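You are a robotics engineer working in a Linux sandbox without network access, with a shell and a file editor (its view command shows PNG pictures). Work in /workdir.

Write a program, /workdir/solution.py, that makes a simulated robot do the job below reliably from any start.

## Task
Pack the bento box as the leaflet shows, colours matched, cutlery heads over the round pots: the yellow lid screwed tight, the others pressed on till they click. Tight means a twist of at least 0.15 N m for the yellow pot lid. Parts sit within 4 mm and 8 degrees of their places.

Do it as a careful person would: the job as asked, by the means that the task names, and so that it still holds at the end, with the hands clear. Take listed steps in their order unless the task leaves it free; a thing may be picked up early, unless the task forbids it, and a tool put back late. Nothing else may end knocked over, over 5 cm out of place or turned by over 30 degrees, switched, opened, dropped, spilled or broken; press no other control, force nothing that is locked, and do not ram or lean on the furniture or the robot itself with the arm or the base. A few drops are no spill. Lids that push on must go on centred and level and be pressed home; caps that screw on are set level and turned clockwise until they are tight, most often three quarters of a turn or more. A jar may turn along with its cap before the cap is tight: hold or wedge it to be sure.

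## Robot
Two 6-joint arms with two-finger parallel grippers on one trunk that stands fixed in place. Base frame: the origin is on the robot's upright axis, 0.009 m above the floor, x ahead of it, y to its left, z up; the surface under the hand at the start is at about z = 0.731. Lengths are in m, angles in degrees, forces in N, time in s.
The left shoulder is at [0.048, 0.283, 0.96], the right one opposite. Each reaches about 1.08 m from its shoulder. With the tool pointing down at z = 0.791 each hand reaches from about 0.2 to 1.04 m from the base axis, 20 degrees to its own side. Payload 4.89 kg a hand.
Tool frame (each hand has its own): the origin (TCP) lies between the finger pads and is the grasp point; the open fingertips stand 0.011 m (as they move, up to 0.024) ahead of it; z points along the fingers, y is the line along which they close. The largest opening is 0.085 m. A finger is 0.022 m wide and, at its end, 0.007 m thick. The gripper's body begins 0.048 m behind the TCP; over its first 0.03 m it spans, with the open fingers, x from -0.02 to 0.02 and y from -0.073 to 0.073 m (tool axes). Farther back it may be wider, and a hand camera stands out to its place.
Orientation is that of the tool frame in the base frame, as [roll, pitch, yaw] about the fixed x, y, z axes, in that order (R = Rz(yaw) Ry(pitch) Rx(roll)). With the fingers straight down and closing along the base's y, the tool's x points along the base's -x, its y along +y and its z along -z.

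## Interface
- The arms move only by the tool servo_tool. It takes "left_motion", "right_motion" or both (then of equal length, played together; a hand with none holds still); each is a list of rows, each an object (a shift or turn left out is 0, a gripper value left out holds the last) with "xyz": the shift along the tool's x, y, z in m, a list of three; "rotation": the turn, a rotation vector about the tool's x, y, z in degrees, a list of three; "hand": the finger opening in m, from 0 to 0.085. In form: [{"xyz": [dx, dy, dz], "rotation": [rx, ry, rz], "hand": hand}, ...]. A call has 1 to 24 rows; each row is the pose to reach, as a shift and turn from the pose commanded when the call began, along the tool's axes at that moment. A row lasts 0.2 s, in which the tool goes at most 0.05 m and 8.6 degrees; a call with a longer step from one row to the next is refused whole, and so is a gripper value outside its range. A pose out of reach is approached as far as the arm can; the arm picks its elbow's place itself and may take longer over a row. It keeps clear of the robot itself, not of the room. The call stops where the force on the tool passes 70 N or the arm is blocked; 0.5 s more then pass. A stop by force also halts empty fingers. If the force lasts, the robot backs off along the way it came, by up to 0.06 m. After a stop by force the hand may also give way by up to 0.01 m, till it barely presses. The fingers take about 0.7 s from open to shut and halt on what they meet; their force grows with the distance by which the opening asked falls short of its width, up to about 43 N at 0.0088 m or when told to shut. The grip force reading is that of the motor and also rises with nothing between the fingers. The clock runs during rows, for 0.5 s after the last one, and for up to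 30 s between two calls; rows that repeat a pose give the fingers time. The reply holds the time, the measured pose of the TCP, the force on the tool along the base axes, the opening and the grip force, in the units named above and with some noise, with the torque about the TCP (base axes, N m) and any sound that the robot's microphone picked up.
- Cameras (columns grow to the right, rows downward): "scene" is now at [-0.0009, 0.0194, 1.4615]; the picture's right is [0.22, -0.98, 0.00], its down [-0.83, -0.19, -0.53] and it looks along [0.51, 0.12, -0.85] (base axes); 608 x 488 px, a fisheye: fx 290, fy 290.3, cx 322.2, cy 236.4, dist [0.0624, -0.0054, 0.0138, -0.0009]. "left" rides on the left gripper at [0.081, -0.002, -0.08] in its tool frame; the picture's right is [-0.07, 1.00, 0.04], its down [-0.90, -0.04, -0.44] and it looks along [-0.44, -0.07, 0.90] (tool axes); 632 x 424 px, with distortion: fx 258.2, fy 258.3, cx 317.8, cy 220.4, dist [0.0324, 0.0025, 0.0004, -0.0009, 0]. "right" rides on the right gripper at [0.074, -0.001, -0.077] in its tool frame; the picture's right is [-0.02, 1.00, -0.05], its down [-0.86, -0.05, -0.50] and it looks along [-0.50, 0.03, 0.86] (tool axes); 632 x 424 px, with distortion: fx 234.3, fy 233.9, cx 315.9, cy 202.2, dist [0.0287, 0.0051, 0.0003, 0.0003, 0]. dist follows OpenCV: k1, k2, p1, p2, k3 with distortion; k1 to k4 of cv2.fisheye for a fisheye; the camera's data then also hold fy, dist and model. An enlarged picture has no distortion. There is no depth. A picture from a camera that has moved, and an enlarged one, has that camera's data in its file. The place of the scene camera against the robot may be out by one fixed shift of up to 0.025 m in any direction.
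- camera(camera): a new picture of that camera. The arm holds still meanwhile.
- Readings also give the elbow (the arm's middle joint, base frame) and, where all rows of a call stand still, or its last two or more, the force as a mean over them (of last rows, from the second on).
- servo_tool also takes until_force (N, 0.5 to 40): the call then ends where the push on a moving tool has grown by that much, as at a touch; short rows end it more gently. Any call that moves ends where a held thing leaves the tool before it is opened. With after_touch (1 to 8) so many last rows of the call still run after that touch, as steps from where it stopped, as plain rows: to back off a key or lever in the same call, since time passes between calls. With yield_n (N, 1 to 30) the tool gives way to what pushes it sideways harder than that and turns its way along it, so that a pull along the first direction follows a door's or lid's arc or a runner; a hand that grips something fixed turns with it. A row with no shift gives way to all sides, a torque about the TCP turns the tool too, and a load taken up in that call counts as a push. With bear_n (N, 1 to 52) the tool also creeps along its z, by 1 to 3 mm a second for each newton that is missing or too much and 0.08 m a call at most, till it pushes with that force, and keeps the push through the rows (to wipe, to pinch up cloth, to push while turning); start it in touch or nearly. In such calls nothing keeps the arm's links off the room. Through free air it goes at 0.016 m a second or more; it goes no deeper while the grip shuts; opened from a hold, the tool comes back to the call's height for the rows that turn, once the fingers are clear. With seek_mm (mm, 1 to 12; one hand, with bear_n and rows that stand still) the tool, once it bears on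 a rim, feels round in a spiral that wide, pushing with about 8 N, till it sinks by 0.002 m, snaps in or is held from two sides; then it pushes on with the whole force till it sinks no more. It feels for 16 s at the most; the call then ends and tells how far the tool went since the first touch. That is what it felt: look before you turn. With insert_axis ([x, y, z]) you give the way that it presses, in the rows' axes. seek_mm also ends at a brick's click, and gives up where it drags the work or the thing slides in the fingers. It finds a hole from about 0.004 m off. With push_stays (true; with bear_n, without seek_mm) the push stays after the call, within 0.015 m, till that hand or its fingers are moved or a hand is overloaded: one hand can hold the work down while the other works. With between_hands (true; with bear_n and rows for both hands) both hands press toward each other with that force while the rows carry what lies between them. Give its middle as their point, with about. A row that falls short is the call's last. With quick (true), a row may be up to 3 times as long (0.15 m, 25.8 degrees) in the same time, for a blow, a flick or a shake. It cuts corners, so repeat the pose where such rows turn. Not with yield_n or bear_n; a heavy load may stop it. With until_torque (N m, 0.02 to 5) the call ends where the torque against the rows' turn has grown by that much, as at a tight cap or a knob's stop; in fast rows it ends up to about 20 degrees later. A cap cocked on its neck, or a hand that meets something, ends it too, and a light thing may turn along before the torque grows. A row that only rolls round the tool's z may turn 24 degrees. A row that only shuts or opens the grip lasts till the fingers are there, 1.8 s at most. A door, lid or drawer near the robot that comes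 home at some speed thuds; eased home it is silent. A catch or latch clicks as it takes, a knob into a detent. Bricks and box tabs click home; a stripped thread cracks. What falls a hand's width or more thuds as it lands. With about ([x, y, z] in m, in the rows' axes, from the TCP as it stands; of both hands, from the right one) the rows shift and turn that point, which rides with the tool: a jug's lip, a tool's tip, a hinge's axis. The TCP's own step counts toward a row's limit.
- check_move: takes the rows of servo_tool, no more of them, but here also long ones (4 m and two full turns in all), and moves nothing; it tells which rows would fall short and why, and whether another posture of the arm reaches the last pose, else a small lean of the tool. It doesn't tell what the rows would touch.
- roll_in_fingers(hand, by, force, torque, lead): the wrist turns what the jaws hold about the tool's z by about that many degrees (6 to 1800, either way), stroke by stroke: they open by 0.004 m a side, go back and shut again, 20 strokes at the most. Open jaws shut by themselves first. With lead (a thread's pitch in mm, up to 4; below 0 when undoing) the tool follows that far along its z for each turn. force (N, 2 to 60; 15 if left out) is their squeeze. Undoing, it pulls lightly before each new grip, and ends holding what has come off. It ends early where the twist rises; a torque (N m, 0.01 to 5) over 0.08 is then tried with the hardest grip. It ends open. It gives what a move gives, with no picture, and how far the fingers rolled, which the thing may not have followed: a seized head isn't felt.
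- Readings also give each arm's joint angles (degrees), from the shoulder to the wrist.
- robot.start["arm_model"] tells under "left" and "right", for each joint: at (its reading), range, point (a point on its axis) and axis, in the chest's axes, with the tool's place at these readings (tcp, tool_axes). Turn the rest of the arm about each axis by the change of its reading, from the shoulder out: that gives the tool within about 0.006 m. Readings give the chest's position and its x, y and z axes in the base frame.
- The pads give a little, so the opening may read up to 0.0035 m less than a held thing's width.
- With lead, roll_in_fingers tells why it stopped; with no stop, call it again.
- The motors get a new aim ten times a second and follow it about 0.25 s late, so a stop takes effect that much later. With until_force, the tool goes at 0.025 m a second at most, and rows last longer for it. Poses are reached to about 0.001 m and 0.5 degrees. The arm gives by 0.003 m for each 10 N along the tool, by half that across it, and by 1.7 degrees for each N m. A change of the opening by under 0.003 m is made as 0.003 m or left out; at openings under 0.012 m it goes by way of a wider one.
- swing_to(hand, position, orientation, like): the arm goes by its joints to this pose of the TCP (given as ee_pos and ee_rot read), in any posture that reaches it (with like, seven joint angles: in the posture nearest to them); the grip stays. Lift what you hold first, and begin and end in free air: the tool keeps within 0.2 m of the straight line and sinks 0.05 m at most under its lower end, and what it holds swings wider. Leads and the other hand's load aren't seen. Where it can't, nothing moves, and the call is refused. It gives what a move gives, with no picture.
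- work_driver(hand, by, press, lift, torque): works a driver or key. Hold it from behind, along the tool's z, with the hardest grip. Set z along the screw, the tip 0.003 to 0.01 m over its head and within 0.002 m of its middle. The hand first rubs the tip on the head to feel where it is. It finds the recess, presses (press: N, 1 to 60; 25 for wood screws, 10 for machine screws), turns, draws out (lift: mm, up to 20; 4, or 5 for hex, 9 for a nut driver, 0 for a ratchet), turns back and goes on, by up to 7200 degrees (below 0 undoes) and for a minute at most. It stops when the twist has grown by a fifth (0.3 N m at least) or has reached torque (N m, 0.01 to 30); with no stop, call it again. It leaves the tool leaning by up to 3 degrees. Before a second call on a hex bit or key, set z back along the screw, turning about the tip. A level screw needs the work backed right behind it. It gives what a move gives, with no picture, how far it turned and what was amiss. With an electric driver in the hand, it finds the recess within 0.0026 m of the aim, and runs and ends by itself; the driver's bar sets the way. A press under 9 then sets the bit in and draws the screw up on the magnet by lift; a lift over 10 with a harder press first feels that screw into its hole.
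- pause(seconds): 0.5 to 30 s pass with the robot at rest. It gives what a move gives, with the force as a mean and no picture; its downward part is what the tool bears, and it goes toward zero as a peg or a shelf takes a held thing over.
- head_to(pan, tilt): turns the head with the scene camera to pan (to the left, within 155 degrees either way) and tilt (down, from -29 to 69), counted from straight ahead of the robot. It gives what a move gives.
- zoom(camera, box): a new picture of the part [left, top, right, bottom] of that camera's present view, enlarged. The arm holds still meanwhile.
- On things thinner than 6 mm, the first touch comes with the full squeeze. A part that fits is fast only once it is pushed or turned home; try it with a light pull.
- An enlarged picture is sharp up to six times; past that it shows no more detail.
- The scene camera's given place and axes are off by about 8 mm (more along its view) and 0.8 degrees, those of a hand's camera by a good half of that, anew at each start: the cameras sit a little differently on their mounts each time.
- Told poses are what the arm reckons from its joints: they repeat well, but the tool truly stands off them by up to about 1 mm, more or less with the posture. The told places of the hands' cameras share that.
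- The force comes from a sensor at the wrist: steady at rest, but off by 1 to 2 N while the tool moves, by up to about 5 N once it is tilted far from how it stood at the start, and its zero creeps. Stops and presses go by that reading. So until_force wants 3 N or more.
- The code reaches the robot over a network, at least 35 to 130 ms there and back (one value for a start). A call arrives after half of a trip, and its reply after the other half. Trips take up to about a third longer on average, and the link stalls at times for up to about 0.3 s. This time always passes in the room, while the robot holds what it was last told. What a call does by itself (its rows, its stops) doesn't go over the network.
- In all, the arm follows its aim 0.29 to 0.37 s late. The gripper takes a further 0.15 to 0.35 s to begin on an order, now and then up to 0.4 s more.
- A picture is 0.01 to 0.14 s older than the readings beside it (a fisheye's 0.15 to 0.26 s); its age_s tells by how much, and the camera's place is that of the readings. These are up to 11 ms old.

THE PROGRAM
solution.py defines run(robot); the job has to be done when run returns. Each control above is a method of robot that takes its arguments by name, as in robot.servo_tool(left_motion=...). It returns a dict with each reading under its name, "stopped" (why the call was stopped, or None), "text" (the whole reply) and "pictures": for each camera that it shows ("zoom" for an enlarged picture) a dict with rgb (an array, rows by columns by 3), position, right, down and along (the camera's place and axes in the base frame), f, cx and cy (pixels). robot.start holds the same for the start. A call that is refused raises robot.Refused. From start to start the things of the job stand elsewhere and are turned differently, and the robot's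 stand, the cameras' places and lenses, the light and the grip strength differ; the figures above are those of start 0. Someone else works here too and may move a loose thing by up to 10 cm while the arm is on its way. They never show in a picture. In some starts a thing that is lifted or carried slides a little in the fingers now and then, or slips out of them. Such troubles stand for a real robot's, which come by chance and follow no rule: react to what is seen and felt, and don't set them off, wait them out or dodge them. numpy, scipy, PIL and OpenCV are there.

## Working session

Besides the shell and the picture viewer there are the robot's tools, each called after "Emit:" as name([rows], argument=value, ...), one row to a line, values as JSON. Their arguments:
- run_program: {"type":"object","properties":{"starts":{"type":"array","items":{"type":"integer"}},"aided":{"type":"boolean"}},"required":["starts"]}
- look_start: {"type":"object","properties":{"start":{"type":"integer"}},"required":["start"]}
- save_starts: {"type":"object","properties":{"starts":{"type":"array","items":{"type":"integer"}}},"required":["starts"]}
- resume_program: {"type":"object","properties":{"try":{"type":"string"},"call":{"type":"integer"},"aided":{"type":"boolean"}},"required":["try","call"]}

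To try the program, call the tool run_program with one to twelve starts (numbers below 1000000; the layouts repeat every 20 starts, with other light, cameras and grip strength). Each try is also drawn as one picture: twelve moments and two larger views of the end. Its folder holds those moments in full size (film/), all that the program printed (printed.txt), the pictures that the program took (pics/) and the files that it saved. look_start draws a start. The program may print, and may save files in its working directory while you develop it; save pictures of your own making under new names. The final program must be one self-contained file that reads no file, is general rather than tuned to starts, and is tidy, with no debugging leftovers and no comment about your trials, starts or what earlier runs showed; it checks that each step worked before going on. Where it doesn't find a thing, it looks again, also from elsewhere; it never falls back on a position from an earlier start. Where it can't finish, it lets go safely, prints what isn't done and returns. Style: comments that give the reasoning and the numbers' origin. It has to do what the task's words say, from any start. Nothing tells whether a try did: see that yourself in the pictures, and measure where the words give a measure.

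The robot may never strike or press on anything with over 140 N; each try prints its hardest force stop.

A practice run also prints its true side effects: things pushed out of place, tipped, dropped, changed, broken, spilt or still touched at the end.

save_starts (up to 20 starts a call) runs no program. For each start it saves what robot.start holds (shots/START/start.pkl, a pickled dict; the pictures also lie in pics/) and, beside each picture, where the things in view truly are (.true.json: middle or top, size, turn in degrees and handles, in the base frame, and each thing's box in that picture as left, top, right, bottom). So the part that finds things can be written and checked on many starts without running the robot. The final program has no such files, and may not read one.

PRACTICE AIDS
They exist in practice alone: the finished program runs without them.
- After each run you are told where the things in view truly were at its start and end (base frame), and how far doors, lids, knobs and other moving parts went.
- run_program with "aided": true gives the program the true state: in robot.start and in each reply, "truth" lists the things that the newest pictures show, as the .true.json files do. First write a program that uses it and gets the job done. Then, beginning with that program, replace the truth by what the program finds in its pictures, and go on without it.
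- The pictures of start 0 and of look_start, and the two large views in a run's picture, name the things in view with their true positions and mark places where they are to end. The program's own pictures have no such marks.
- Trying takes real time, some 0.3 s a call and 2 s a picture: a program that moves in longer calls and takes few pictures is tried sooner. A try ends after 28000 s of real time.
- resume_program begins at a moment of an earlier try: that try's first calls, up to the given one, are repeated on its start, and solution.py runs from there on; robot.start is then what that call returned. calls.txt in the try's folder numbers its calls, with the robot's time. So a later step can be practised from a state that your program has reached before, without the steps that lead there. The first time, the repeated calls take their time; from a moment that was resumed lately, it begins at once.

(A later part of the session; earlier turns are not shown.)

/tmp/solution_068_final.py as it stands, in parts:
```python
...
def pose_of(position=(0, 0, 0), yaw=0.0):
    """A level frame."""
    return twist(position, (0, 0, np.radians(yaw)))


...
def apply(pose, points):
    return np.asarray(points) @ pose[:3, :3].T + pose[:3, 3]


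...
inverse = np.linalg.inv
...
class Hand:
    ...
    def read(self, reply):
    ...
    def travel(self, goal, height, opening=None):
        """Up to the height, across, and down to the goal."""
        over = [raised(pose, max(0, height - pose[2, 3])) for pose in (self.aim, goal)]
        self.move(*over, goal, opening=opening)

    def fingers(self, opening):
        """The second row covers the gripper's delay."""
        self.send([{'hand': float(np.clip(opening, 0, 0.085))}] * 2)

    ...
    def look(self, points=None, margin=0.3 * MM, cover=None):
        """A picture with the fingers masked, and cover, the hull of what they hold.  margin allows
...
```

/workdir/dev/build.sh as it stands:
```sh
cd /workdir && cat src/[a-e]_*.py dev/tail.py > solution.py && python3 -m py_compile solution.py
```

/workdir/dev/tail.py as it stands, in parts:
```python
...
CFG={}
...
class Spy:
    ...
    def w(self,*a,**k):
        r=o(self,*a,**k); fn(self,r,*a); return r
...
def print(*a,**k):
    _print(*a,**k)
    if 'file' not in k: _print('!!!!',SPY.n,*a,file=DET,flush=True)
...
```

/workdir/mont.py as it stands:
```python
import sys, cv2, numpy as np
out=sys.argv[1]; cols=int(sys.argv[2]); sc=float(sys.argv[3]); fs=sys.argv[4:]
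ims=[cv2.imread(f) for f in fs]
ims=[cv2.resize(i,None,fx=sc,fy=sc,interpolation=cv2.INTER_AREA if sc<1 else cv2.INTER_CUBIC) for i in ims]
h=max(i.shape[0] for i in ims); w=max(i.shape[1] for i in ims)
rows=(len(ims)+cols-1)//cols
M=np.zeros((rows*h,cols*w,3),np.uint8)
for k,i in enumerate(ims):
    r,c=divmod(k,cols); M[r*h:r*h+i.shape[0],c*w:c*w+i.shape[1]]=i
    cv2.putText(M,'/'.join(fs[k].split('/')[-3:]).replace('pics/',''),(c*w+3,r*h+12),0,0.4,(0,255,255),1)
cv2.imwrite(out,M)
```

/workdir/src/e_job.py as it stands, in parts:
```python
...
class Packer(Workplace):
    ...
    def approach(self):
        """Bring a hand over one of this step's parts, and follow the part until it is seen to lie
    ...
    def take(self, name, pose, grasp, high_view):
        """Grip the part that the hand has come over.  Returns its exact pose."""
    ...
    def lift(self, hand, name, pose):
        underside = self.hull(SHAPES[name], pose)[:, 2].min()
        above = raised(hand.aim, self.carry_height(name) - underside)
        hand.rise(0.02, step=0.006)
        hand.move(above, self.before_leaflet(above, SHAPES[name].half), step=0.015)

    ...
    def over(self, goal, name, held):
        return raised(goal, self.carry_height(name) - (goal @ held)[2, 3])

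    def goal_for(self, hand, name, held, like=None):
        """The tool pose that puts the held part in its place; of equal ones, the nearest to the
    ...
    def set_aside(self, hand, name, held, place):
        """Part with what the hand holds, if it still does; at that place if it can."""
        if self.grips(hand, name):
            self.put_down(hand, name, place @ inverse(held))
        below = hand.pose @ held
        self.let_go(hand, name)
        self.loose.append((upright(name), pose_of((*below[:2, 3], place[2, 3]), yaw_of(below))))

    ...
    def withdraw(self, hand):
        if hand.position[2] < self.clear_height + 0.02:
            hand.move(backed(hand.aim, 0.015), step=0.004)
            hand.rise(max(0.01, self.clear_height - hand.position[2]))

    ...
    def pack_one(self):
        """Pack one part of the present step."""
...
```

```bash
cd /workdir && cat > dev/x_d.py <<'E'
# practice only: let a part fall over the box, then let the program recover
for h in w.hands: h.aim=h.pose
keep=[list(s) for s in w.to_do]
for nm,(dx,dy) in CFG['drops']:
    while nm not in w.to_do[0]:
        try: w.pack_one()
        except Setback as e:
            print(e)
            for h in w.hands: w.withdraw(h)
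    lo=w.loose; w.loose=[e for e in lo if e[0]==nm or e[0] not in w.to_do[0]]; rest=[e for e in lo if e[0]!=nm and e[0] in w.to_do[0]]
    name,pose,grasp,pic=w.approach(); hand=grasp[1]
    pose=w.take(name,pose,grasp,pic); held=inverse(hand.pose)@pose; w.loose+=rest
    w.lift(hand,name,pose)
    tool=w.over(w.goal_for(hand,name,held),name,held); tool[:2,3]=apply(w.box,(dx*w.mm,dy*w.mm,0))[:2]
    hand.travel(tool@pose_of(yaw=CFG.get('yaw',15)),tool[2,3]); hand.holding=None; hand.fingers(hand.opening+0.012)
    w.set_aside(hand,name,held,pose)
    hand.fingers(0.085); p=hand.look(); print('dropped',nm,p.n)
    n=w.to_do[0].count(nm); tries=0
    while w.to_do and w.to_do[0].count(nm)==n and tries<9:
        try: w.pack_one()
        except Setback as e:
            tries+=1; print(e)
            for h in w.hands: w.withdraw(h)
            if tries%3==0: w.loose=[]
    if tries>=9: break
E
grep "==== state" runs/064_start180/detail.txt | cut -c1-110; grep -c "!!!!" runs/064_start18[0-5]/detail.txt; echo '{"state":"/workdir/runs/064_start180/state/'$(grep "==== state" runs/064_start180/detail.txt | sed -n 2p | awk '{print $3}')'.pkl","exec":"/workdir/dev/x_d.py","drops":[["divider",[-55,-30]],["divider",[20,-50]]]}' > dev/cfg.json; cat dev/cfg.json
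```

```text
==== state 52 left [['ice pack']] cpu 38
==== state 80 left [['divider', 'divider']] cpu 39
==== state 108 left [['divider']] cpu 39
==== state 143 left [['lettuce tub', 'mince tub', 'salsa pot', 'dressing pot']] cpu 40
==== state 169 left [['lettuce tub', 'mince tub', 'salsa pot']] cpu 41
==== state 195 left [['lettuce tub', 'mince tub']] cpu 42
==== state 221 left [['lettuce tub']] cpu 43
==== state 247 left [['green lid', 'brown lid', 'red lid', 'yellow lid']] cpu 44
==== state 277 left [['green lid', 'brown lid', 'yellow lid']] cpu 45
==== state 346 left [['green lid', 'brown lid']] cpu 46
==== state 377 left [['green lid']] cpu 47
==== state 408 left [['cutlery rest']] cpu 48
==== state 435 left [['spoon', 'fork']] cpu 49
==== state 471 left [['fork']] cpu 50
==== state 498 left [['box lid']] cpu 51
==== state 528 left [] cpu 51
runs/064_start180/detail.txt:1
runs/064_start181/detail.txt:1
runs/064_start182/detail.txt:1
runs/064_start183/detail.txt:1
runs/064_start184/detail.txt:1
runs/064_start185/detail.txt:1
{"state":"/workdir/runs/064_start180/state/80.pkl","exec":"/workdir/dev/x_d.py","drops":[["divider",[-55,-30]],["divider",[20,-50]]]}
```

Emit:
resume_program(try="064_start180", call=80)

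```text
start 180: the program ran to its end; ended at 376 s after 92 calls; force stops 0; side effects: the hand isn't clear of bento divider1; picture: runs/072_start180/film.png
truly, at the start (base frame, m): bento box middle [0.504, 0.025, 0.769], turned -91.0 degrees; ice pack middle [0.371, -0.044, 0.754], turned 178.0 degrees; divider middle [0.541, -0.193, 0.76], turned 81.0 degrees; divider middle [0.578, -0.199, 0.76], turned 81.0 degrees; lettuce tub middle [0.671, -0.272, 0.751], turned 143.0 degrees; mince tub middle [0.34, -0.192, 0.751], turned -157.0 degrees; salsa pot middle [0.396, -0.312, 0.751], turned -88.0 degrees; dressing pot middle [0.668, -0.004, 0.751], turned 33.0 degrees; travel fork middle [0.345, 0.497, 0.736], turned -89.0 degrees; travel spoon middle [0.428, 0.261, 0.736], turned -77.0 degrees; cutlery rest middle [0.558, 0.434, 0.739], turned -11.0 degrees; green tub lid middle [0.474, -0.16, 0.737], turned -109.0 degrees; brown tub lid middle [0.717, -0.443, 0.737], turned 179.0 degrees; red pot lid middle [0.502, -0.358, 0.737], turned -173.0 degrees; yellow pot lid middle [0.54, -0.463, 0.737], turned -97.0 degrees; bento lid middle [0.598, 0.269, 0.75], turned 3.0 degrees
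truly, at the end (base frame, m): bento box middle [0.498, 0.025, 0.769], turned -90.0 degrees; ice pack middle [0.499, 0.024, 0.758], turned 90.0 degrees; divider middle [0.499, -0.036, 0.758], turned 90.0 degrees; divider middle [0.486, 0.077, 0.744], turned 20.0 degrees; lettuce tub middle [0.671, -0.272, 0.751], turned 143.0 degrees; mince tub middle [0.34, -0.192, 0.751], turned -157.0 degrees; salsa pot middle [0.396, -0.312, 0.751], turned -88.0 degrees; dressing pot middle [0.668, -0.004, 0.751], turned 33.0 degrees; travel fork middle [0.345, 0.497, 0.736], turned -89.0 degrees; travel spoon middle [0.428, 0.261, 0.736], turned -77.0 degrees; cutlery rest middle [0.558, 0.434, 0.739], turned -11.0 degrees; green tub lid middle [0.474, -0.16, 0.737], turned -109.0 degrees; brown tub lid middle [0.717, -0.443, 0.737], turned 179.0 degrees; red pot lid middle [0.502, -0.358, 0.737], turned -173.0 degrees; yellow pot lid middle [0.54, -0.463, 0.737], turned -97.0 degrees; bento lid middle [0.598, 0.269, 0.75], turned 3.0 degrees
dropped divider 98
the fingers did not get round the flat divider
gave up: the fingers did not get round the flat divider
left: [['divider'], ['lettuce tub', 'mince tub', 'salsa pot', 'dressing pot'], ['green lid', 'brown lid', 'red lid', 'yellow lid'], ['cutlery rest'], ['spoon', 'fork'], ['box lid']] calls 172 cpu 5
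```

```bash
cd /workdir && echo '{"state":"/workdir/runs/064_start180/state/408.pkl","exec":"/workdir/dev/x_d.py","drops":[["cutlery rest",[30,45]],["spoon",[20,50]],["fork",[60,30]],["box lid",[20,40]]]}' > dev/cfg.json
```

```text
(no output)
```

Emit:
resume_program(try="064_start180", call=408)

```text
start 180: the program ran to its end; ended at 1299 s after 271 calls; force stops 0; side effects: the hand isn't clear of bento lid; picture: runs/073_start180/film.png
truly, at the start (base frame, m): bento box middle [0.504, 0.025, 0.769], turned -91.0 degrees; ice pack middle [0.371, -0.044, 0.754], turned 178.0 degrees; divider middle [0.541, -0.193, 0.76], turned 81.0 degrees; divider middle [0.578, -0.199, 0.76], turned 81.0 degrees; lettuce tub middle [0.671, -0.272, 0.751], turned 143.0 degrees; mince tub middle [0.34, -0.192, 0.751], turned -157.0 degrees; salsa pot middle [0.396, -0.312, 0.751], turned -88.0 degrees; dressing pot middle [0.668, -0.004, 0.751], turned 33.0 degrees; travel fork middle [0.345, 0.497, 0.736], turned -89.0 degrees; travel spoon middle [0.428, 0.261, 0.736], turned -77.0 degrees; cutlery rest middle [0.558, 0.434, 0.739], turned -11.0 degrees; green tub lid middle [0.474, -0.16, 0.737], turned -109.0 degrees; brown tub lid middle [0.717, -0.443, 0.737], turned 179.0 degrees; red pot lid middle [0.502, -0.358, 0.737], turned -173.0 degrees; yellow pot lid middle [0.54, -0.463, 0.737], turned -97.0 degrees; bento lid middle [0.598, 0.269, 0.75], turned 3.0 degrees
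truly, at the end (base frame, m): bento box middle [0.506, 0.027, 0.769], turned -91.0 degrees; ice pack middle [0.505, 0.027, 0.758], turned 90.0 degrees; divider middle [0.507, 0.089, 0.758], turned 89.0 degrees; divider middle [0.505, -0.033, 0.758], turned 90.0 degrees; lettuce tub middle [0.551, 0.088, 0.755], turned 89.0 degrees; dressing pot middle [0.46, -0.033, 0.755], turned 28.0 degrees; travel fork middle [0.519, 0.028, 0.795], turned -91.0 degrees; travel spoon middle [0.49, 0.026, 0.795], turned -91.0 degrees; cutlery rest middle [0.505, 0.028, 0.789], turned -91.0 degrees; bento lid middle [0.506, 0.027, 0.817], turned 89.0 degrees; divider rack middle [0.56, -0.196, 0.741], turned -99.0 degrees; leaflet middle [0.89, 0.009, 0.865], turned -94.0 degrees
dropped cutlery rest 429
dropped spoon 475
the spoon has to be set down for another grasp
the spoon has to be set down for another grasp
^^^^^^^^^^^^^^^^^^^^^^^^^^^^^^^^^^^^^^^^^^^^
  File "<string>", line 5, in <module>
IndexError: list index out of range

left: [] calls 679 cpu 10
```

```bash
cd /workdir && sed -i "s/^    while nm not in w.to_do\[0\]:/    if nm not in sum(w.to_do,[]): continue\n&/" dev/x_d.py && python3 - <<'E'
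s=open('/workdir/dev/x_d.py').read()
s=s.replace("    lo=w.loose;","    others=list(w.to_do[0]); others.remove(nm); w.to_do[0]=[nm]\n    lo=w.loose;")
s=s.replace("    if tries>=9: break","    if tries>=9: break\n    if others: w.to_do.insert(0,others)")
open('/workdir/dev/x_d.py','w').write(s)
E
echo '{"state":"/workdir/runs/064_start180/state/247.pkl","exec":"/workdir/dev/x_d.py","drops":[["green lid",[-20,20]],["red lid",[25,-10]],["yellow lid",[80,-60]],["brown lid",[-70,-65]]]}' > dev/cfg.json
```

```text
(no output)
```

Emit:
resume_program(try="064_start180", call=247)

```text
start 180: the program ran to its end; ended at 1260 s after 421 calls; force stops 0; side effects: none; picture: runs/074_start180/film.png
truly, at the start (base frame, m): bento box middle [0.504, 0.025, 0.769], turned -91.0 degrees; ice pack middle [0.371, -0.044, 0.754], turned 178.0 degrees; divider middle [0.541, -0.193, 0.76], turned 81.0 degrees; divider middle [0.578, -0.199, 0.76], turned 81.0 degrees; lettuce tub middle [0.671, -0.272, 0.751], turned 143.0 degrees; mince tub middle [0.34, -0.192, 0.751], turned -157.0 degrees; salsa pot middle [0.396, -0.312, 0.751], turned -88.0 degrees; dressing pot middle [0.668, -0.004, 0.751], turned 33.0 degrees; travel fork middle [0.345, 0.497, 0.736], turned -89.0 degrees; travel spoon middle [0.428, 0.261, 0.736], turned -77.0 degrees; cutlery rest middle [0.558, 0.434, 0.739], turned -11.0 degrees; green tub lid middle [0.474, -0.16, 0.737], turned -109.0 degrees; brown tub lid middle [0.717, -0.443, 0.737], turned 179.0 degrees; red pot lid middle [0.502, -0.358, 0.737], turned -173.0 degrees; yellow pot lid middle [0.54, -0.463, 0.737], turned -97.0 degrees; bento lid middle [0.598, 0.269, 0.75], turned 3.0 degrees
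truly, at the end (base frame, m): bento box middle [0.505, 0.026, 0.769], turned -91.0 degrees; ice pack middle [0.504, 0.026, 0.758], turned 89.0 degrees; divider middle [0.504, 0.088, 0.758], turned 88.0 degrees; divider middle [0.504, -0.034, 0.758], turned 90.0 degrees; lettuce tub middle [0.551, 0.087, 0.755], turned 89.0 degrees; mince tub middle [0.461, 0.089, 0.755], turned -91.0 degrees; salsa pot middle [0.548, -0.036, 0.755], turned -89.0 degrees; dressing pot middle [0.458, -0.034, 0.755], turned 32.0 degrees; travel fork middle [0.345, 0.497, 0.736], turned -89.0 degrees; travel spoon middle [0.428, 0.261, 0.736], turned -77.0 degrees; cutlery rest middle [0.558, 0.434, 0.739], turned -11.0 degrees; green tub lid middle [0.551, 0.087, 0.773], turned -91.0 degrees; brown tub lid middle [0.717, -0.443, 0.737], turned 179.0 degrees; red pot lid middle [0.482, -0.018, 0.764], turned 96.0 degrees; yellow pot lid middle [0.54, -0.463, 0.737], turned -97.0 degrees; bento lid middle [0.598, 0.269, 0.75], turned 3.0 degrees
dropped green lid 268
dropped red lid 321
the red lid is not where it was seen
the overturned red lid is not where it was seen
the overturned red lid is not where it was seen
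the overturned red lid is not where it was seen
the overturned red lid is not where it was seen
the overturned red lid is not where it was seen
no red lid is to be seen
no red lid is to be seen
no red lid is to be seen
left: [['red lid'], ['cutlery rest'], ['spoon', 'fork'], ['box lid']] calls 668 cpu 99
```

```bash
cd /workdir && python3 mont.py /tmp/m.png 3 0.7 runs/072_start180/dbg/098.jpg $(grep -h "^dropped" runs/073_start180/printed.txt | awk '{printf "runs/073_start180/dbg/%03d.jpg ",$NF}') $(grep -h "^dropped" runs/074_start180/printed.txt | awk '{printf "runs/074_start180/dbg/%03d.jpg ",$NF}')
```

```text
(no output)
```

View /tmp/m.png

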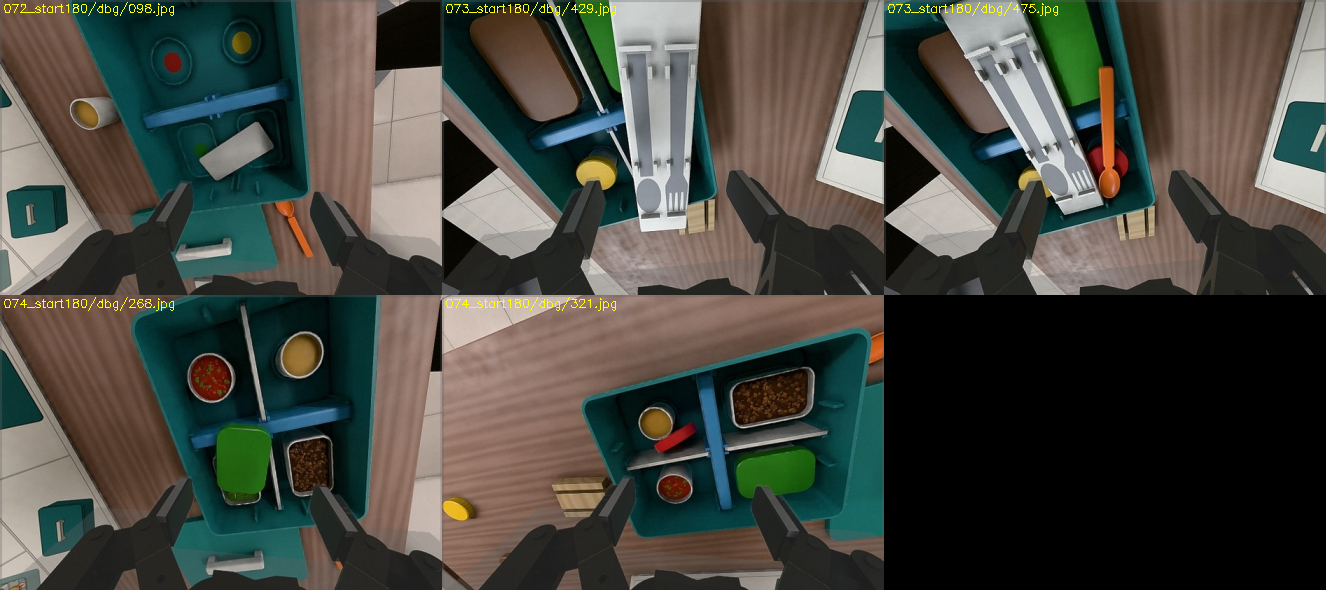

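```bash
cd /workdir && awk 'length>100 {print FILENAME": "FNR}' src/*.py; rm -rf /tmp/src_075; cp -r src /tmp/src_075; sh dev/build.sh; df -h /workdir | tail -1
```

```text
/dev/vda        252G   27G   55G  33% /
```

Emit:
run_program(starts=[201,202,203,204,205,208,213,214,217,219,229,231])

```text
start 201: the program ran to its end; ended at 936 s after 520 calls; force stops 0; side effects: none; picture: runs/075_start201/film.png
truly, at the start (base frame, m): bento box middle [0.474, 0.026, 0.778], turned 180.0 degrees; ice pack middle [0.309, -0.051, 0.764], turned 1.0 degrees; divider middle [0.425, -0.519, 0.769], turned -48.0 degrees; divider middle [0.398, -0.544, 0.769], turned -48.0 degrees; lettuce tub middle [0.529, -0.24, 0.761], turned 106.0 degrees; mince tub middle [0.33, -0.218, 0.761], turned -40.0 degrees; salsa pot middle [0.618, -0.139, 0.761], turned -33.0 degrees; dressing pot middle [0.389, -0.396, 0.761], turned 44.0 degrees; travel fork middle [0.354, 0.366, 0.746], turned -102.0 degrees; travel spoon middle [0.342, 0.156, 0.746], turned 72.0 degrees; cutlery rest middle [0.481, 0.337, 0.749], turned -97.0 degrees; green tub lid middle [0.648, -0.463, 0.747], turned -33.0 degrees; brown tub lid middle [0.558, -0.367, 0.747], turned -79.0 degrees; red pot lid middle [0.456, -0.109, 0.747], turned 178.0 degrees; yellow pot lid middle [0.417, -0.309, 0.747], turned -177.0 degrees; bento lid middle [0.631, 0.279, 0.76], turned -100.0 degrees
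truly, at the end (base frame, m): bento box middle [0.48, 0.025, 0.778], turned 180.0 degrees; ice pack middle [0.479, 0.024, 0.768], turned 179.0 degrees; lettuce tub middle [0.539, -0.018, 0.765], turned 180.0 degrees; mince tub middle [0.539, 0.068, 0.765], turned 0.0 degrees; salsa pot middle [0.42, -0.019, 0.765], turned 57.0 degrees; dressing pot middle [0.421, 0.07, 0.765], turned 130.0 degrees; travel fork middle [0.48, 0.011, 0.803], turned 180.0 degrees; travel spoon middle [0.481, 0.04, 0.803], turned -180.0 degrees; cutlery rest middle [0.48, 0.025, 0.797], turned 180.0 degrees; green tub lid middle [0.539, -0.018, 0.782], turned 0.0 degrees; brown tub lid middle [0.539, 0.068, 0.782], turned -1.0 degrees; red pot lid middle [0.42, -0.019, 0.782], turned -17.0 degrees; yellow pot lid middle [0.421, 0.07, 0.782], turned 74.0 degrees; bento lid middle [0.48, 0.025, 0.825], turned 180.0 degrees; divider rack middle [0.411, -0.532, 0.751], turned 132.0 degrees
left: [] calls 520 cpu 48

start 202: the program ran to its end; ended at 955 s after 521 calls; force stops 0; side effects: none; picture: runs/075_start202/film.png
truly, at the start (base frame, m): bento box middle [0.68, 0.01, 0.769], turned -95.0 degrees; ice pack middle [0.539, 0.074, 0.754], turned 163.0 degrees; divider middle [0.487, -0.132, 0.759], turned -4.0 degrees; divider middle [0.496, -0.171, 0.759], turned -4.0 degrees; lettuce tub middle [0.61, -0.198, 0.751], turned 62.0 degrees; mince tub middle [0.81, -0.157, 0.751], turned -109.0 degrees; salsa pot middle [0.734, -0.363, 0.751], turned 88.0 degrees; dressing pot middle [0.72, -0.186, 0.751], turned 103.0 degrees; travel fork middle [0.5, 0.459, 0.736], turned -86.0 degrees; travel spoon middle [0.469, 0.129, 0.736], turned -105.0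 degrees; cutlery rest middle [0.569, 0.324, 0.738], turned -99.0 degrees; green tub lid middle [0.512, -0.42, 0.737], turned 51.0 degrees; brown tub lid middle [0.56, -0.298, 0.737], turned 176.0 degrees; red pot lid middle [0.805, -0.439, 0.737], turned 3.0 degrees; yellow pot lid middle [0.722, -0.526, 0.737], turned 158.0 degrees; bento lid middle [0.751, 0.328, 0.75], turned 180.0 degrees
truly, at the end (base frame, m): bento box middle [0.684, 0.012, 0.769], turned -96.0 degrees; ice pack middle [0.683, 0.012, 0.758], turned 84.0 degrees; divider middle [0.691, 0.074, 0.758], turned 83.0 degrees; divider middle [0.676, -0.049, 0.758], turned 85.0 degrees; lettuce tub middle [0.735, 0.069, 0.755], turned 84.0 degrees; mince tub middle [0.645, 0.079, 0.755], turned -96.0 degrees; dressing pot middle [0.633, -0.045, 0.755], turned 90.0 degrees; travel fork middle [0.699, 0.01, 0.795], turned -96.0 degrees; travel spoon middle [0.67, 0.014, 0.795], turned -96.0 degrees; cutlery rest middle [0.684, 0.012, 0.789], turned -96.0 degrees; bento lid middle [0.684, 0.012, 0.818], turned -96.0 degrees
the red lid is no longer where it was seen; trying again
left: [] calls 521 cpu 68

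start 203: the program ran to its end; ended at 977 s after 515 calls; force stops 0; side effects: none; picture: runs/075_start203/film.png
truly, at the start (base frame, m): bento box middle [0.553, -0.025, 0.781], turned -167.0 degrees; ice pack middle [0.385, -0.187, 0.767], turned 164.0 degrees; divider middle [0.602, -0.279, 0.772], turned 105.0 degrees; divider middle [0.638, -0.269, 0.772], turned 105.0 degrees; lettuce tub middle [0.511, -0.275, 0.764], turned -92.0 degrees; mince tub middle [0.385, -0.336, 0.764], turned 157.0 degrees; salsa pot middle [0.643, -0.523, 0.764], turned 115.0 degrees; dressing pot middle [0.72, -0.229, 0.764], turned 30.0 degrees; travel fork middle [0.361, 0.277, 0.749], turned -103.0 degrees; travel spoon middle [0.338, 0.089, 0.749], turned -96.0 degrees; cutlery rest middle [0.425, 0.239, 0.751], turned -100.0 degrees; green tub lid middle [0.376, -0.476, 0.75], turned 119.0 degrees; brown tub lid middle [0.66, -0.441, 0.75], turned 24.0 degrees; red pot lid middle [0.469, -0.536, 0.75], turned 130.0 degrees; yellow pot lid middle [0.463, -0.609, 0.75], turned -99.0 degrees; bento lid middle [0.618, 0.205, 0.763], turned 178.0 degrees
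truly, at the end (base frame, m): bento box middle [0.556, -0.026, 0.781], turned -168.0 degrees; ice pack middle [0.556, -0.025, 0.771], turned 13.0 degrees; divider middle [0.616, -0.013, 0.771], turned -168.0 degrees; divider middle [0.498, -0.038, 0.771], turned -167.0 degrees; lettuce tub middle [0.626, -0.056, 0.768], turned -168.0 degrees; mince tub middle [0.606, 0.031, 0.768], turned -168.0 degrees; salsa pot middle [0.506, -0.083, 0.768], turned 37.0 degrees; dressing pot middle [0.488, 0.005, 0.768], turned -52.0 degrees; travel fork middle [0.561, -0.04, 0.806], turned -168.0 degrees; travel spoon middle [0.555, -0.011, 0.806], turned -168.0 degrees; cutlery rest middle [0.557, -0.026, 0.801], turned -168.0 degrees; green tub lid middle [0.626, -0.056, 0.785], turned -167.0 degrees; brown tub lid middle [0.606, 0.031, 0.785], turned 12.0 degrees; red pot lid middle [0.506, -0.083, 0.785], turned 51.0 degrees; bento lid middle [0.556, -0.026, 0.829], turned -168.0 degrees; divider rack middle [0.62, -0.274, 0.753], turned -75.0 degrees
left: [] calls 515 cpu 51

start 204: the program ran to its end; ended at 1004 s after 542 calls; force stops 0; side effects: none; picture: runs/075_start204/film.png
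truly, at the start (base frame, m): bento box middle [0.589, 0.079, 0.783], turned 105.0 degrees; ice pack middle [0.451, 0.013, 0.768], turned 21.0 degrees; divider middle [0.74, -0.12, 0.774], turned 88.0 degrees; divider middle [0.777, -0.121, 0.774], turned 88.0 degrees; lettuce tub middle [0.615, -0.111, 0.765], turned 60.0 degrees; mince tub middle [0.542, -0.211, 0.765], turned -15.0 degrees; salsa pot middle [0.768, 0.03, 0.765], turned 77.0 degrees; dressing pot middle [0.556, -0.428, 0.765], turned 49.0 degrees; travel fork middle [0.386, 0.455, 0.751], turned -84.0 degrees; travel spoon middle [0.399, 0.23, 0.751], turned 101.0 degrees; cutlery rest middle [0.529, 0.363, 0.753], turned -99.0 degrees; green tub lid middle [0.746, -0.262, 0.752], turned -85.0 degrees; brown tub lid middle [0.646, -0.238, 0.752], turned 178.0 degrees; red pot lid middle [0.527, -0.342, 0.752], turned 41.0 degrees; yellow pot lid middle [0.467, -0.116, 0.752], turned 91.0 degrees; bento lid middle [0.717, 0.413, 0.764], turned -1.0 degrees
truly, at the end (base frame, m): bento box middle [0.59, 0.08, 0.783], turned 105.0 degrees; ice pack middle [0.589, 0.079, 0.773], turned 105.0 degrees; divider middle [0.605, 0.022, 0.773], turned -74.0 degrees; divider middle [0.574, 0.137, 0.773], turned -75.0 degrees; lettuce tub middle [0.563, 0.01, 0.77], turned -75.0 degrees; salsa pot middle [0.532, 0.125, 0.77], turned 92.0 degrees; travel fork middle [0.576, 0.076, 0.807], turned 105.0 degrees; cutlery rest middle [0.59, 0.079, 0.802], turned 105.0 degrees; green tub lid middle [0.563, 0.01, 0.786], turned -75.0 degrees; brown tub lid middle [0.647, 0.033, 0.786], turned 105.0 degrees; yellow pot lid middle [0.617, 0.149, 0.786], turned -144.0 degrees; bento lid middle [0.59, 0.08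, 0.83], turned -75.0 degrees
the brown lid is no longer where it was seen; trying again
left: [] calls 542 cpu 79

start 205: the program ran to its end; ended at 965 s after 514 calls; force stops 0; side effects: none; picture: runs/075_start205/film.png
truly, at the start (base frame, m): bento box middle [0.493, 0.083, 0.777], turned -100.0 degrees; ice pack middle [0.317, 0.048, 0.762], turned 4.0 degrees; divider middle [0.673, 0.099, 0.768], turned -111.0 degrees; divider middle [0.638, 0.112, 0.768], turned -111.0 degrees; lettuce tub middle [0.434, -0.171, 0.759], turned -175.0 degrees; mince tub middle [0.627, -0.139, 0.759], turned -131.0 degrees; salsa pot middle [0.377, -0.251, 0.759], turned 175.0 degrees; dressing pot middle [0.572, -0.288, 0.759], turned -53.0 degrees; travel fork middle [0.351, 0.226, 0.744], turned 86.0 degrees; travel spoon middle [0.433, 0.355, 0.744], turned 83.0 degrees; cutlery rest middle [0.534, 0.378, 0.747], turned -101.0 degrees; green tub lid middle [0.47, -0.298, 0.745], turned -32.0 degrees; brown tub lid middle [0.378, -0.398, 0.745], turned 33.0 degrees; red pot lid middle [0.713, -0.354, 0.745], turned -32.0 degrees; yellow pot lid middle [0.624, -0.469, 0.745], turned -151.0 degrees; bento lid middle [0.731, 0.38, 0.758], turned 79.0 degrees
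truly, at the end (base frame, m): bento box middle [0.494, 0.085, 0.777], turned -100.0 degrees; ice pack middle [0.495, 0.085, 0.767], turned 80.0 degrees; divider middle [0.484, 0.024, 0.767], turned -101.0 degrees; divider middle [0.505, 0.145, 0.767], turned -100.0 degrees; lettuce tub middle [0.55, 0.138, 0.764], turned -100.0 degrees; mince tub middle [0.461, 0.154, 0.764], turned -100.0 degrees; dressing pot middle [0.439, 0.032, 0.764], turned -68.0 degrees; travel fork middle [0.51, 0.083, 0.803], turned -100.0 degrees; travel spoon middle [0.48, 0.087, 0.803], turned -100.0 degrees; cutlery rest middle [0.495, 0.085, 0.797], turned -100.0 degrees; red pot lid middle [0.528, 0.015, 0.781], turned -42.0 degrees; bento lid middle [0.494, 0.085, 0.826], turned 80.0 degrees
left: [] calls 514 cpu 49

start 208: the program ran to its end; ended at 993 s after 526 calls; force stops 0; side effects: none; picture: runs/075_start208/film.png
truly, at the start (base frame, m): bento box middle [0.706, -0.012, 0.769], turned -85.0 degrees; ice pack middle [0.538, 0.021, 0.754], turned -3.0 degrees; divider middle [0.643, -0.569, 0.759], turned 92.0 degrees; divider middle [0.682, -0.567, 0.759], turned -88.0 degrees; lettuce tub middle [0.483, -0.189, 0.75], turned -19.0 degrees; mince tub middle [0.556, -0.296, 0.75], turned 81.0 degrees; salsa pot middle [0.753, -0.535, 0.75], turned -82.0 degrees; dressing pot middle [0.535, -0.117, 0.75], turned -11.0 degrees; travel fork middle [0.475, 0.049, 0.735], turned 77.0 degrees; travel spoon middle [0.425, 0.326, 0.735], turned 99.0 degrees; cutlery rest middle [0.499, 0.269, 0.738], turned -92.0 degrees; green tub lid middle [0.506, -0.379, 0.736], turned -17.0 degrees; brown tub lid middle [0.503, -0.532, 0.736], turned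 -93.0 degrees; red pot lid middle [0.712, -0.399, 0.736], turned -109.0 degrees; yellow pot lid middle [0.721, -0.284, 0.736], turned 34.0 degrees; bento lid middle [0.68, 0.31, 0.749], turned -94.0 degrees
truly, at the end (base frame, m): bento box middle [0.71, -0.011, 0.769], turned -85.0 degrees; ice pack middle [0.711, -0.011, 0.758], turned -85.0 degrees; lettuce tub middle [0.751, 0.056, 0.755], turned -85.0 degrees; mince tub middle [0.659, 0.048, 0.755], turned -85.0 degrees; salsa pot middle [0.762, -0.069, 0.755], turned -77.0 degrees; dressing pot middle [0.671, -0.078, 0.755], turned -17.0 degrees; travel fork middle [0.727, -0.01, 0.795], turned -85.0 degrees; travel spoon middle [0.696, -0.013, 0.795], turned -85.0 degrees; cutlery rest middle [0.711, -0.011, 0.789], turned -85.0 degrees; green tub lid middle [0.751, 0.056, 0.773], turned -85.0 degrees; red pot lid middle [0.762, -0.069, 0.773], turned -104.0 degrees; yellow pot lid middle [0.671, -0.078, 0.773], turned 173.0 degrees; bento lid middle [0.71, -0.011, 0.818], turned 95.0 degrees
left: [] calls 526 cpu 60

start 213: the program ran to its end; ended at 1025 s after 545 calls; force stops 0; side effects: none; picture: runs/075_start213/film.png
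truly, at the start (base frame, m): bento box middle [0.647, 0.074, 0.777], turned -65.0 degrees; ice pack middle [0.472, 0.232, 0.764], turned 10.0 degrees; divider middle [0.653, -0.121, 0.764], turned 75.0 degrees; divider middle [0.709, -0.117, 0.769], turned 74.0 degrees; lettuce tub middle [0.49, -0.274, 0.761], turned 54.0 degrees; mince tub middle [0.775, 0.118, 0.761], turned 90.0 degrees; salsa pot middle [0.513, -0.169, 0.761], turned 82.0 degrees; dressing pot middle [0.777, -0.119, 0.761], turned -56.0 degrees; travel fork middle [0.662, 0.24, 0.747], turned -3.0 degrees; travel spoon middle [0.465, 0.477, 0.747], turned 79.0 degrees; cutlery rest middle [0.522, 0.39, 0.75], turned -94.0 degrees; green tub lid middle [0.513, -0.348, 0.748], turned 23.0 degrees; brown tub lid middle [0.704, -0.287, 0.748], turned 105.0 degrees; red pot lid middle [0.469, 0.024, 0.748], turned 120.0 degrees; yellow pot lid middle [0.625, -0.411, 0.748], turned 12.0 degrees; bento lid middle [0.725, 0.428, 0.76], turned 57.0 degrees
truly, at the end (base frame, m): bento box middle [0.588, 0.065, 0.777], turned -63.0 degrees; ice pack middle [0.589, 0.066, 0.768], turned 117.0 degrees; divider middle [0.563, 0.115, 0.768], turned -62.0 degrees; divider middle [0.614, 0.016, 0.768], turned -63.0 degrees; mince tub middle [0.526, 0.097, 0.765], turned -63.0 degrees; dressing pot middle [0.578, -0.003, 0.765], turned -37.0 degrees; travel fork middle [0.6, 0.071, 0.801], turned -63.0 degrees; travel spoon middle [0.576, 0.059, 0.801], turned -63.0 degrees; cutlery rest middle [0.588, 0.065, 0.795], turned -63.0 degrees; brown tub lid middle [0.526, 0.097, 0.781], turned 117.0 degrees; red pot lid middle [0.651, 0.034, 0.781], turned 132.0 degrees; bento lid middle [0.588, 0.065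, 0.821], turned -63.0 degrees
the views of the box do not agree; looking again
left: [] calls 545 cpu 71

start 214: the program ran to its end; ended at 929 s after 520 calls; force stops 0; side effects: none; picture: runs/075_start214/film.png
truly, at the start (base frame, m): bento box middle [0.587, 0.004, 0.766], turned -8.0 degrees; ice pack middle [0.397, -0.012, 0.752], turned -176.0 degrees; divider middle [0.529, 0.179, 0.757], turned -169.0 degrees; divider middle [0.507, 0.226, 0.752], turned -169.0 degrees; lettuce tub middle [0.644, -0.168, 0.75], turned 60.0 degrees; mince tub middle [0.382, -0.204, 0.75], turned -103.0 degrees; salsa pot middle [0.606, -0.264, 0.75], turned -141.0 degrees; dressing pot middle [0.754, -0.341, 0.75], turned 151.0 degrees; travel fork middle [0.369, 0.324, 0.736], turned 91.0 degrees; travel spoon middle [0.402, 0.131, 0.736], turned 40.0 degrees; cutlery rest middle [0.446, 0.334, 0.738], turned -95.0 degrees; green tub lid middle [0.427, -0.483, 0.737], turned 113.0 degrees; brown tub lid middle [0.516, -0.302, 0.737], turned 40.0 degrees; red pot lid middle [0.367, -0.345, 0.737], turned 16.0 degrees; yellow pot lid middle [0.589, -0.352, 0.737], turned 15.0 degrees; bento lid middle [0.638, 0.416, 0.749], turned -78.0 degrees
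truly, at the end (base frame, m): bento box middle [0.588, 0.004, 0.766], turned -7.0 degrees; divider middle [0.534, 0.011, 0.756], turned 172.0 degrees; divider middle [0.643, -0.003, 0.756], turned 173.0 degrees; lettuce tub middle [0.538, 0.052, 0.753], turned -7.0 degrees; bento lid middle [0.588, 0.004, 0.81], turned -7.0 degrees
the yellow lid is no longer where it was seen; trying again
left: [] calls 520 cpu 56

start 217: the program ran to its end; ended at 947 s after 537 calls; force stops 0; side effects: none; picture: runs/075_start217/film.png
truly, at the start (base frame, m): bento box middle [0.604, -0.027, 0.784], turned -8.0 degrees; ice pack middle [0.39, -0.081, 0.77], turned -143.0 degrees; divider middle [0.638, -0.278, 0.775], turned 122.0 degrees; divider middle [0.67, -0.259, 0.775], turned 122.0 degrees; lettuce tub middle [0.517, -0.269, 0.767], turned -78.0 degrees; mince tub middle [0.326, -0.298, 0.767], turned -48.0 degrees; salsa pot middle [0.483, -0.44, 0.767], turned 44.0 degrees; dressing pot middle [0.361, -0.424, 0.767], turned -156.0 degrees; travel fork middle [0.375, 0.35, 0.752], turned 78.0 degrees; travel spoon middle [0.33, 0.104, 0.752], turned -89.0 degrees; cutlery rest middle [0.461, 0.242, 0.754], turned -98.0 degrees; green tub lid middle [0.568, -0.393, 0.753], turned -85.0 degrees; brown tub lid middle [0.41, -0.268, 0.753], turned -65.0 degrees; red pot lid middle [0.559, -0.578, 0.753], turned -57.0 degrees; yellow pot lid middle [0.766, -0.399, 0.753], turned -86.0 degrees; bento lid middle [0.658, 0.295, 0.766], turned 163.0 degrees
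truly, at the end (base frame, m): bento box middle [0.605, -0.026, 0.784], turned -8.0 degrees; ice pack middle [0.605, -0.027, 0.774], turned -8.0 degrees; divider middle [0.664, -0.035, 0.774], turned 172.0 degrees; divider middle [0.545, -0.017, 0.774], turned 171.0 degrees; lettuce tub middle [0.551, 0.026, 0.771], turned -8.0 degrees; travel fork middle [0.607, -0.012, 0.809], turned -8.0 degrees; travel spoon middle [0.601, -0.04, 0.812], turned -8.0 degrees; cutlery rest middle [0.605, -0.026, 0.803], turned -8.0 degrees; green tub lid middle [0.551, 0.026, 0.788], turned -8.0 degrees; brown tub lid middle [0.539, -0.061, 0.788], turned -8.0 degrees; yellow pot lid middle [0.659, -0.078, 0.788], turned 75.0 degrees; bento lid middle [0.605, -0.026, 0.831], turned 172.0 degrees
left: [] calls 537 cpu 57

start 219: the program ran to its end; ended at 1127 s after 603 calls; force stops 0; side effects: none; picture: runs/075_start219/film.png
truly, at the start (base frame, m): bento box middle [0.533, -0.032, 0.774], turned -116.0 degrees; ice pack middle [0.37, -0.041, 0.76], turned 7.0 degrees; divider middle [0.601, -0.225, 0.765], turned 105.0 degrees; divider middle [0.641, -0.227, 0.765], turned 105.0 degrees; lettuce tub middle [0.671, -0.099, 0.757], turned -119.0 degrees; mince tub middle [0.384, -0.485, 0.757], turned 168.0 degrees; salsa pot middle [0.43, -0.588, 0.757], turned 99.0 degrees; dressing pot middle [0.833, -0.335, 0.757], turned -148.0 degrees; travel fork middle [0.351, 0.167, 0.742], turned -57.0 degrees; travel spoon middle [0.328, 0.404, 0.742], turned 95.0 degrees; cutlery rest middle [0.408, 0.275, 0.745], turned -85.0 degrees; green tub lid middle [0.444, -0.356, 0.743], turned -140.0 degrees; brown tub lid middle [0.389, -0.223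, 0.743], turned 94.0 degrees; red pot lid middle [0.67, -0.335, 0.743], turned -152.0 degrees; yellow pot lid middle [0.665, -0.444, 0.743], turned -54.0 degrees; bento lid middle [0.62, 0.329, 0.756], turned 111.0 degrees
truly, at the end (base frame, m): bento box middle [0.535, -0.037, 0.774], turned -116.0 degrees; divider middle [0.51, -0.089, 0.764], turned -117.0 degrees; lettuce tub middle [0.6, -0.002, 0.761], turned -116.0 degrees; cutlery rest middle [0.536, -0.035, 0.793], turned -116.0 degrees; bento lid middle [0.535, -0.037, 0.821], turned -116.0 degrees
the divider is no longer where it was seen; trying again
the divider does not go in; trying again
the spoon has to be set down for another grasp; trying again
left: [] calls 603 cpu 62

start 229: the program ran to its end; ended at 56 s after 37 calls; force stops 0; side effects: none; picture: runs/075_start229/film.png
truly, at the start (base frame, m): bento box middle [0.649, -0.123, 0.771], turned -98.0 degrees; ice pack middle [0.48, 0.03, 0.758], turned -161.0 degrees; divider middle [0.463, -0.553, 0.763], turned -74.0 degrees; divider middle [0.431, -0.562, 0.763], turned -74.0 degrees; lettuce tub middle [0.784, -0.225, 0.755], turned -91.0 degrees; mince tub middle [0.699, -0.355, 0.755], turned -72.0 degrees; salsa pot middle [0.443, -0.354, 0.755], turned -75.0 degrees; dressing pot middle [0.705, -0.429, 0.755], turned 114.0 degrees; travel fork middle [0.459, -0.161, 0.742], turned -115.0 degrees; travel spoon middle [0.478, 0.338, 0.742], turned -81.0 degrees; cutlery rest middle [0.53, 0.232, 0.744], turned -116.0 degrees; green tub lid middle [0.519, -0.319, 0.743], turned 10.0 degrees; brown tub lid middle [0.541, -0.406, 0.743], turned -79.0 degrees; red pot lid middle [0.863, -0.431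, 0.743], turned -157.0 degrees; yellow pot lid middle [0.593, -0.595, 0.743], turned -141.0 degrees; bento lid middle [0.736, 0.219, 0.754], turned -123.0 degrees
truly, at the end (base frame, m): bento box middle [0.649, -0.123, 0.771], turned -98.0 degrees; ice pack middle [0.48, 0.03, 0.758], turned -161.0 degrees; divider middle [0.463, -0.553, 0.763], turned -74.0 degrees; divider middle [0.431, -0.562, 0.763], turned -74.0 degrees; lettuce tub middle [0.784, -0.225, 0.755], turned -91.0 degrees; mince tub middle [0.699, -0.355, 0.755], turned -72.0 degrees; salsa pot middle [0.443, -0.354, 0.755], turned -75.0 degrees; dressing pot middle [0.705, -0.429, 0.755], turned 114.0 degrees; travel fork middle [0.459, -0.161, 0.742], turned -115.0 degrees; travel spoon middle [0.478, 0.338, 0.742], turned -81.0 degrees; cutlery rest middle [0.53, 0.232, 0.744], turned -116.0 degrees; green tub lid middle [0.519, -0.319, 0.743], turned 10.0 degrees; brown tub lid middle [0.541, -0.406, 0.743], turned -79.0 degrees; red pot lid middle [0.863, -0.431, 0.743], turned -157.0 degrees; yellow pot lid middle [0.593, -0.595, 0.743], turned -141.0 degrees; bento lid middle [0.736, 0.219, 0.754], turned -123.0 degrees
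the box is not where it seemed to be; looking again
the box is not where it seemed to be; looking again
the box is not where it seemed to be; looking again
the box is not where it seemed to be; looking again
the box is not where it seemed to be; looking again
the box is not where it seemed to be; looking again
the box is not where it seemed to be; looking again
the box is not where it seemed to be; looking again
the box is not where it seemed to be; looking again
the box is not where it seemed to be; looking again
the box is not where it seemed to be; looking again
gave up: the empty box was not found
left: [['ice pack'], ['divider', 'divider'], ['lettuce tub', 'mince tub', 'salsa pot', 'dressing pot'], ['green lid', 'brown lid', 'red lid', 'yellow lid'], ['cutlery rest'], ['spoon', 'fork'], ['box lid']] calls 37 cpu 1

start 231: the program ran to its end; ended at 1070 s after 563 calls; force stops 0; side effects: none; picture: runs/075_start231/film.png
truly, at the start (base frame, m): bento box middle [0.571, 0.138, 0.783], turned 8.0 degrees; ice pack middle [0.347, 0.139, 0.768], turned -155.0 degrees; divider middle [0.573, -0.13, 0.774], turned 88.0 degrees; divider middle [0.613, -0.12, 0.774], turned 87.0 degrees; lettuce tub middle [0.511, -0.238, 0.765], turned 147.0 degrees; mince tub middle [0.382, -0.059, 0.765], turned 88.0 degrees; salsa pot middle [0.389, -0.35, 0.765], turned -16.0 degrees; dressing pot middle [0.661, -0.042, 0.765], turned -9.0 degrees; travel fork middle [0.278, 0.462, 0.749], turned -93.0 degrees; travel spoon middle [0.326, 0.314, 0.749], turned 99.0 degrees; cutlery rest middle [0.412, 0.426, 0.752], turned -88.0 degrees; green tub lid middle [0.359, -0.184, 0.75], turned 109.0 degrees; brown tub lid middle [0.492, -0.106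, 0.75], turned 75.0 degrees; red pot lid middle [0.692, -0.205, 0.75], turned 78.0 degrees; yellow pot lid middle [0.464, -0.385, 0.75], turned -92.0 degrees; bento lid middle [0.589, 0.409, 0.764], turned -90.0 degrees
truly, at the end (base frame, m): bento box middle [0.571, 0.14, 0.783], turned 8.0 degrees; divider middle [0.509, 0.131, 0.772], turned 8.0 degrees; divider middle [0.634, 0.149, 0.772], turned 7.0 degrees; dressing pot middle [0.641, 0.103, 0.769], turned -98.0 degrees; brown tub lid middle [0.514, 0.085, 0.787], turned 8.0 degrees; red pot lid middle [0.628, 0.193, 0.787], turned -4.0 degrees; bento lid middle [0.571, 0.14, 0.833], turned -172.0 degrees
the salsa pot slipped in the fingers; trying again
the fork has to be set down for another grasp; trying again
left: [] calls 563 cpu 56
```

```bash
cd /workdir && ls runs/075_start229/pics | grep png | head -30 | tr '\n' ' '; cd runs/075_start229/pics; python3 /workdir/mont.py /tmp/m.png 3 0.7 $(ls *zoom.png | sed -n '1,3p;10,15p'); cd /workdir; grep -n "==== state" runs/075_start217/detail.txt | tail -4
```

```text
000_left.png 000_right.png 000_scene.png 004_zoom.png 005_zoom.png 006_zoom.png 009_zoom.png 011_zoom.png 012_zoom.png 014_zoom.png 016_zoom.png 019_zoom.png 021_zoom.png 022_zoom.png 023_zoom.png 026_zoom.png 028_zoom.png 031_zoom.png 033_zoom.png 036_zoom.png 038_zoom.png 041_zoom.png 043_zoom.png 044_zoom.png 045_zoom.png 591:==== state 437 left [['spoon', 'fork']] cpu 54
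640:==== state 464 left [['spoon']] cpu 56
701:==== state 507 left [['box lid']] cpu 57
743:==== state 536 left [] cpu 57
```

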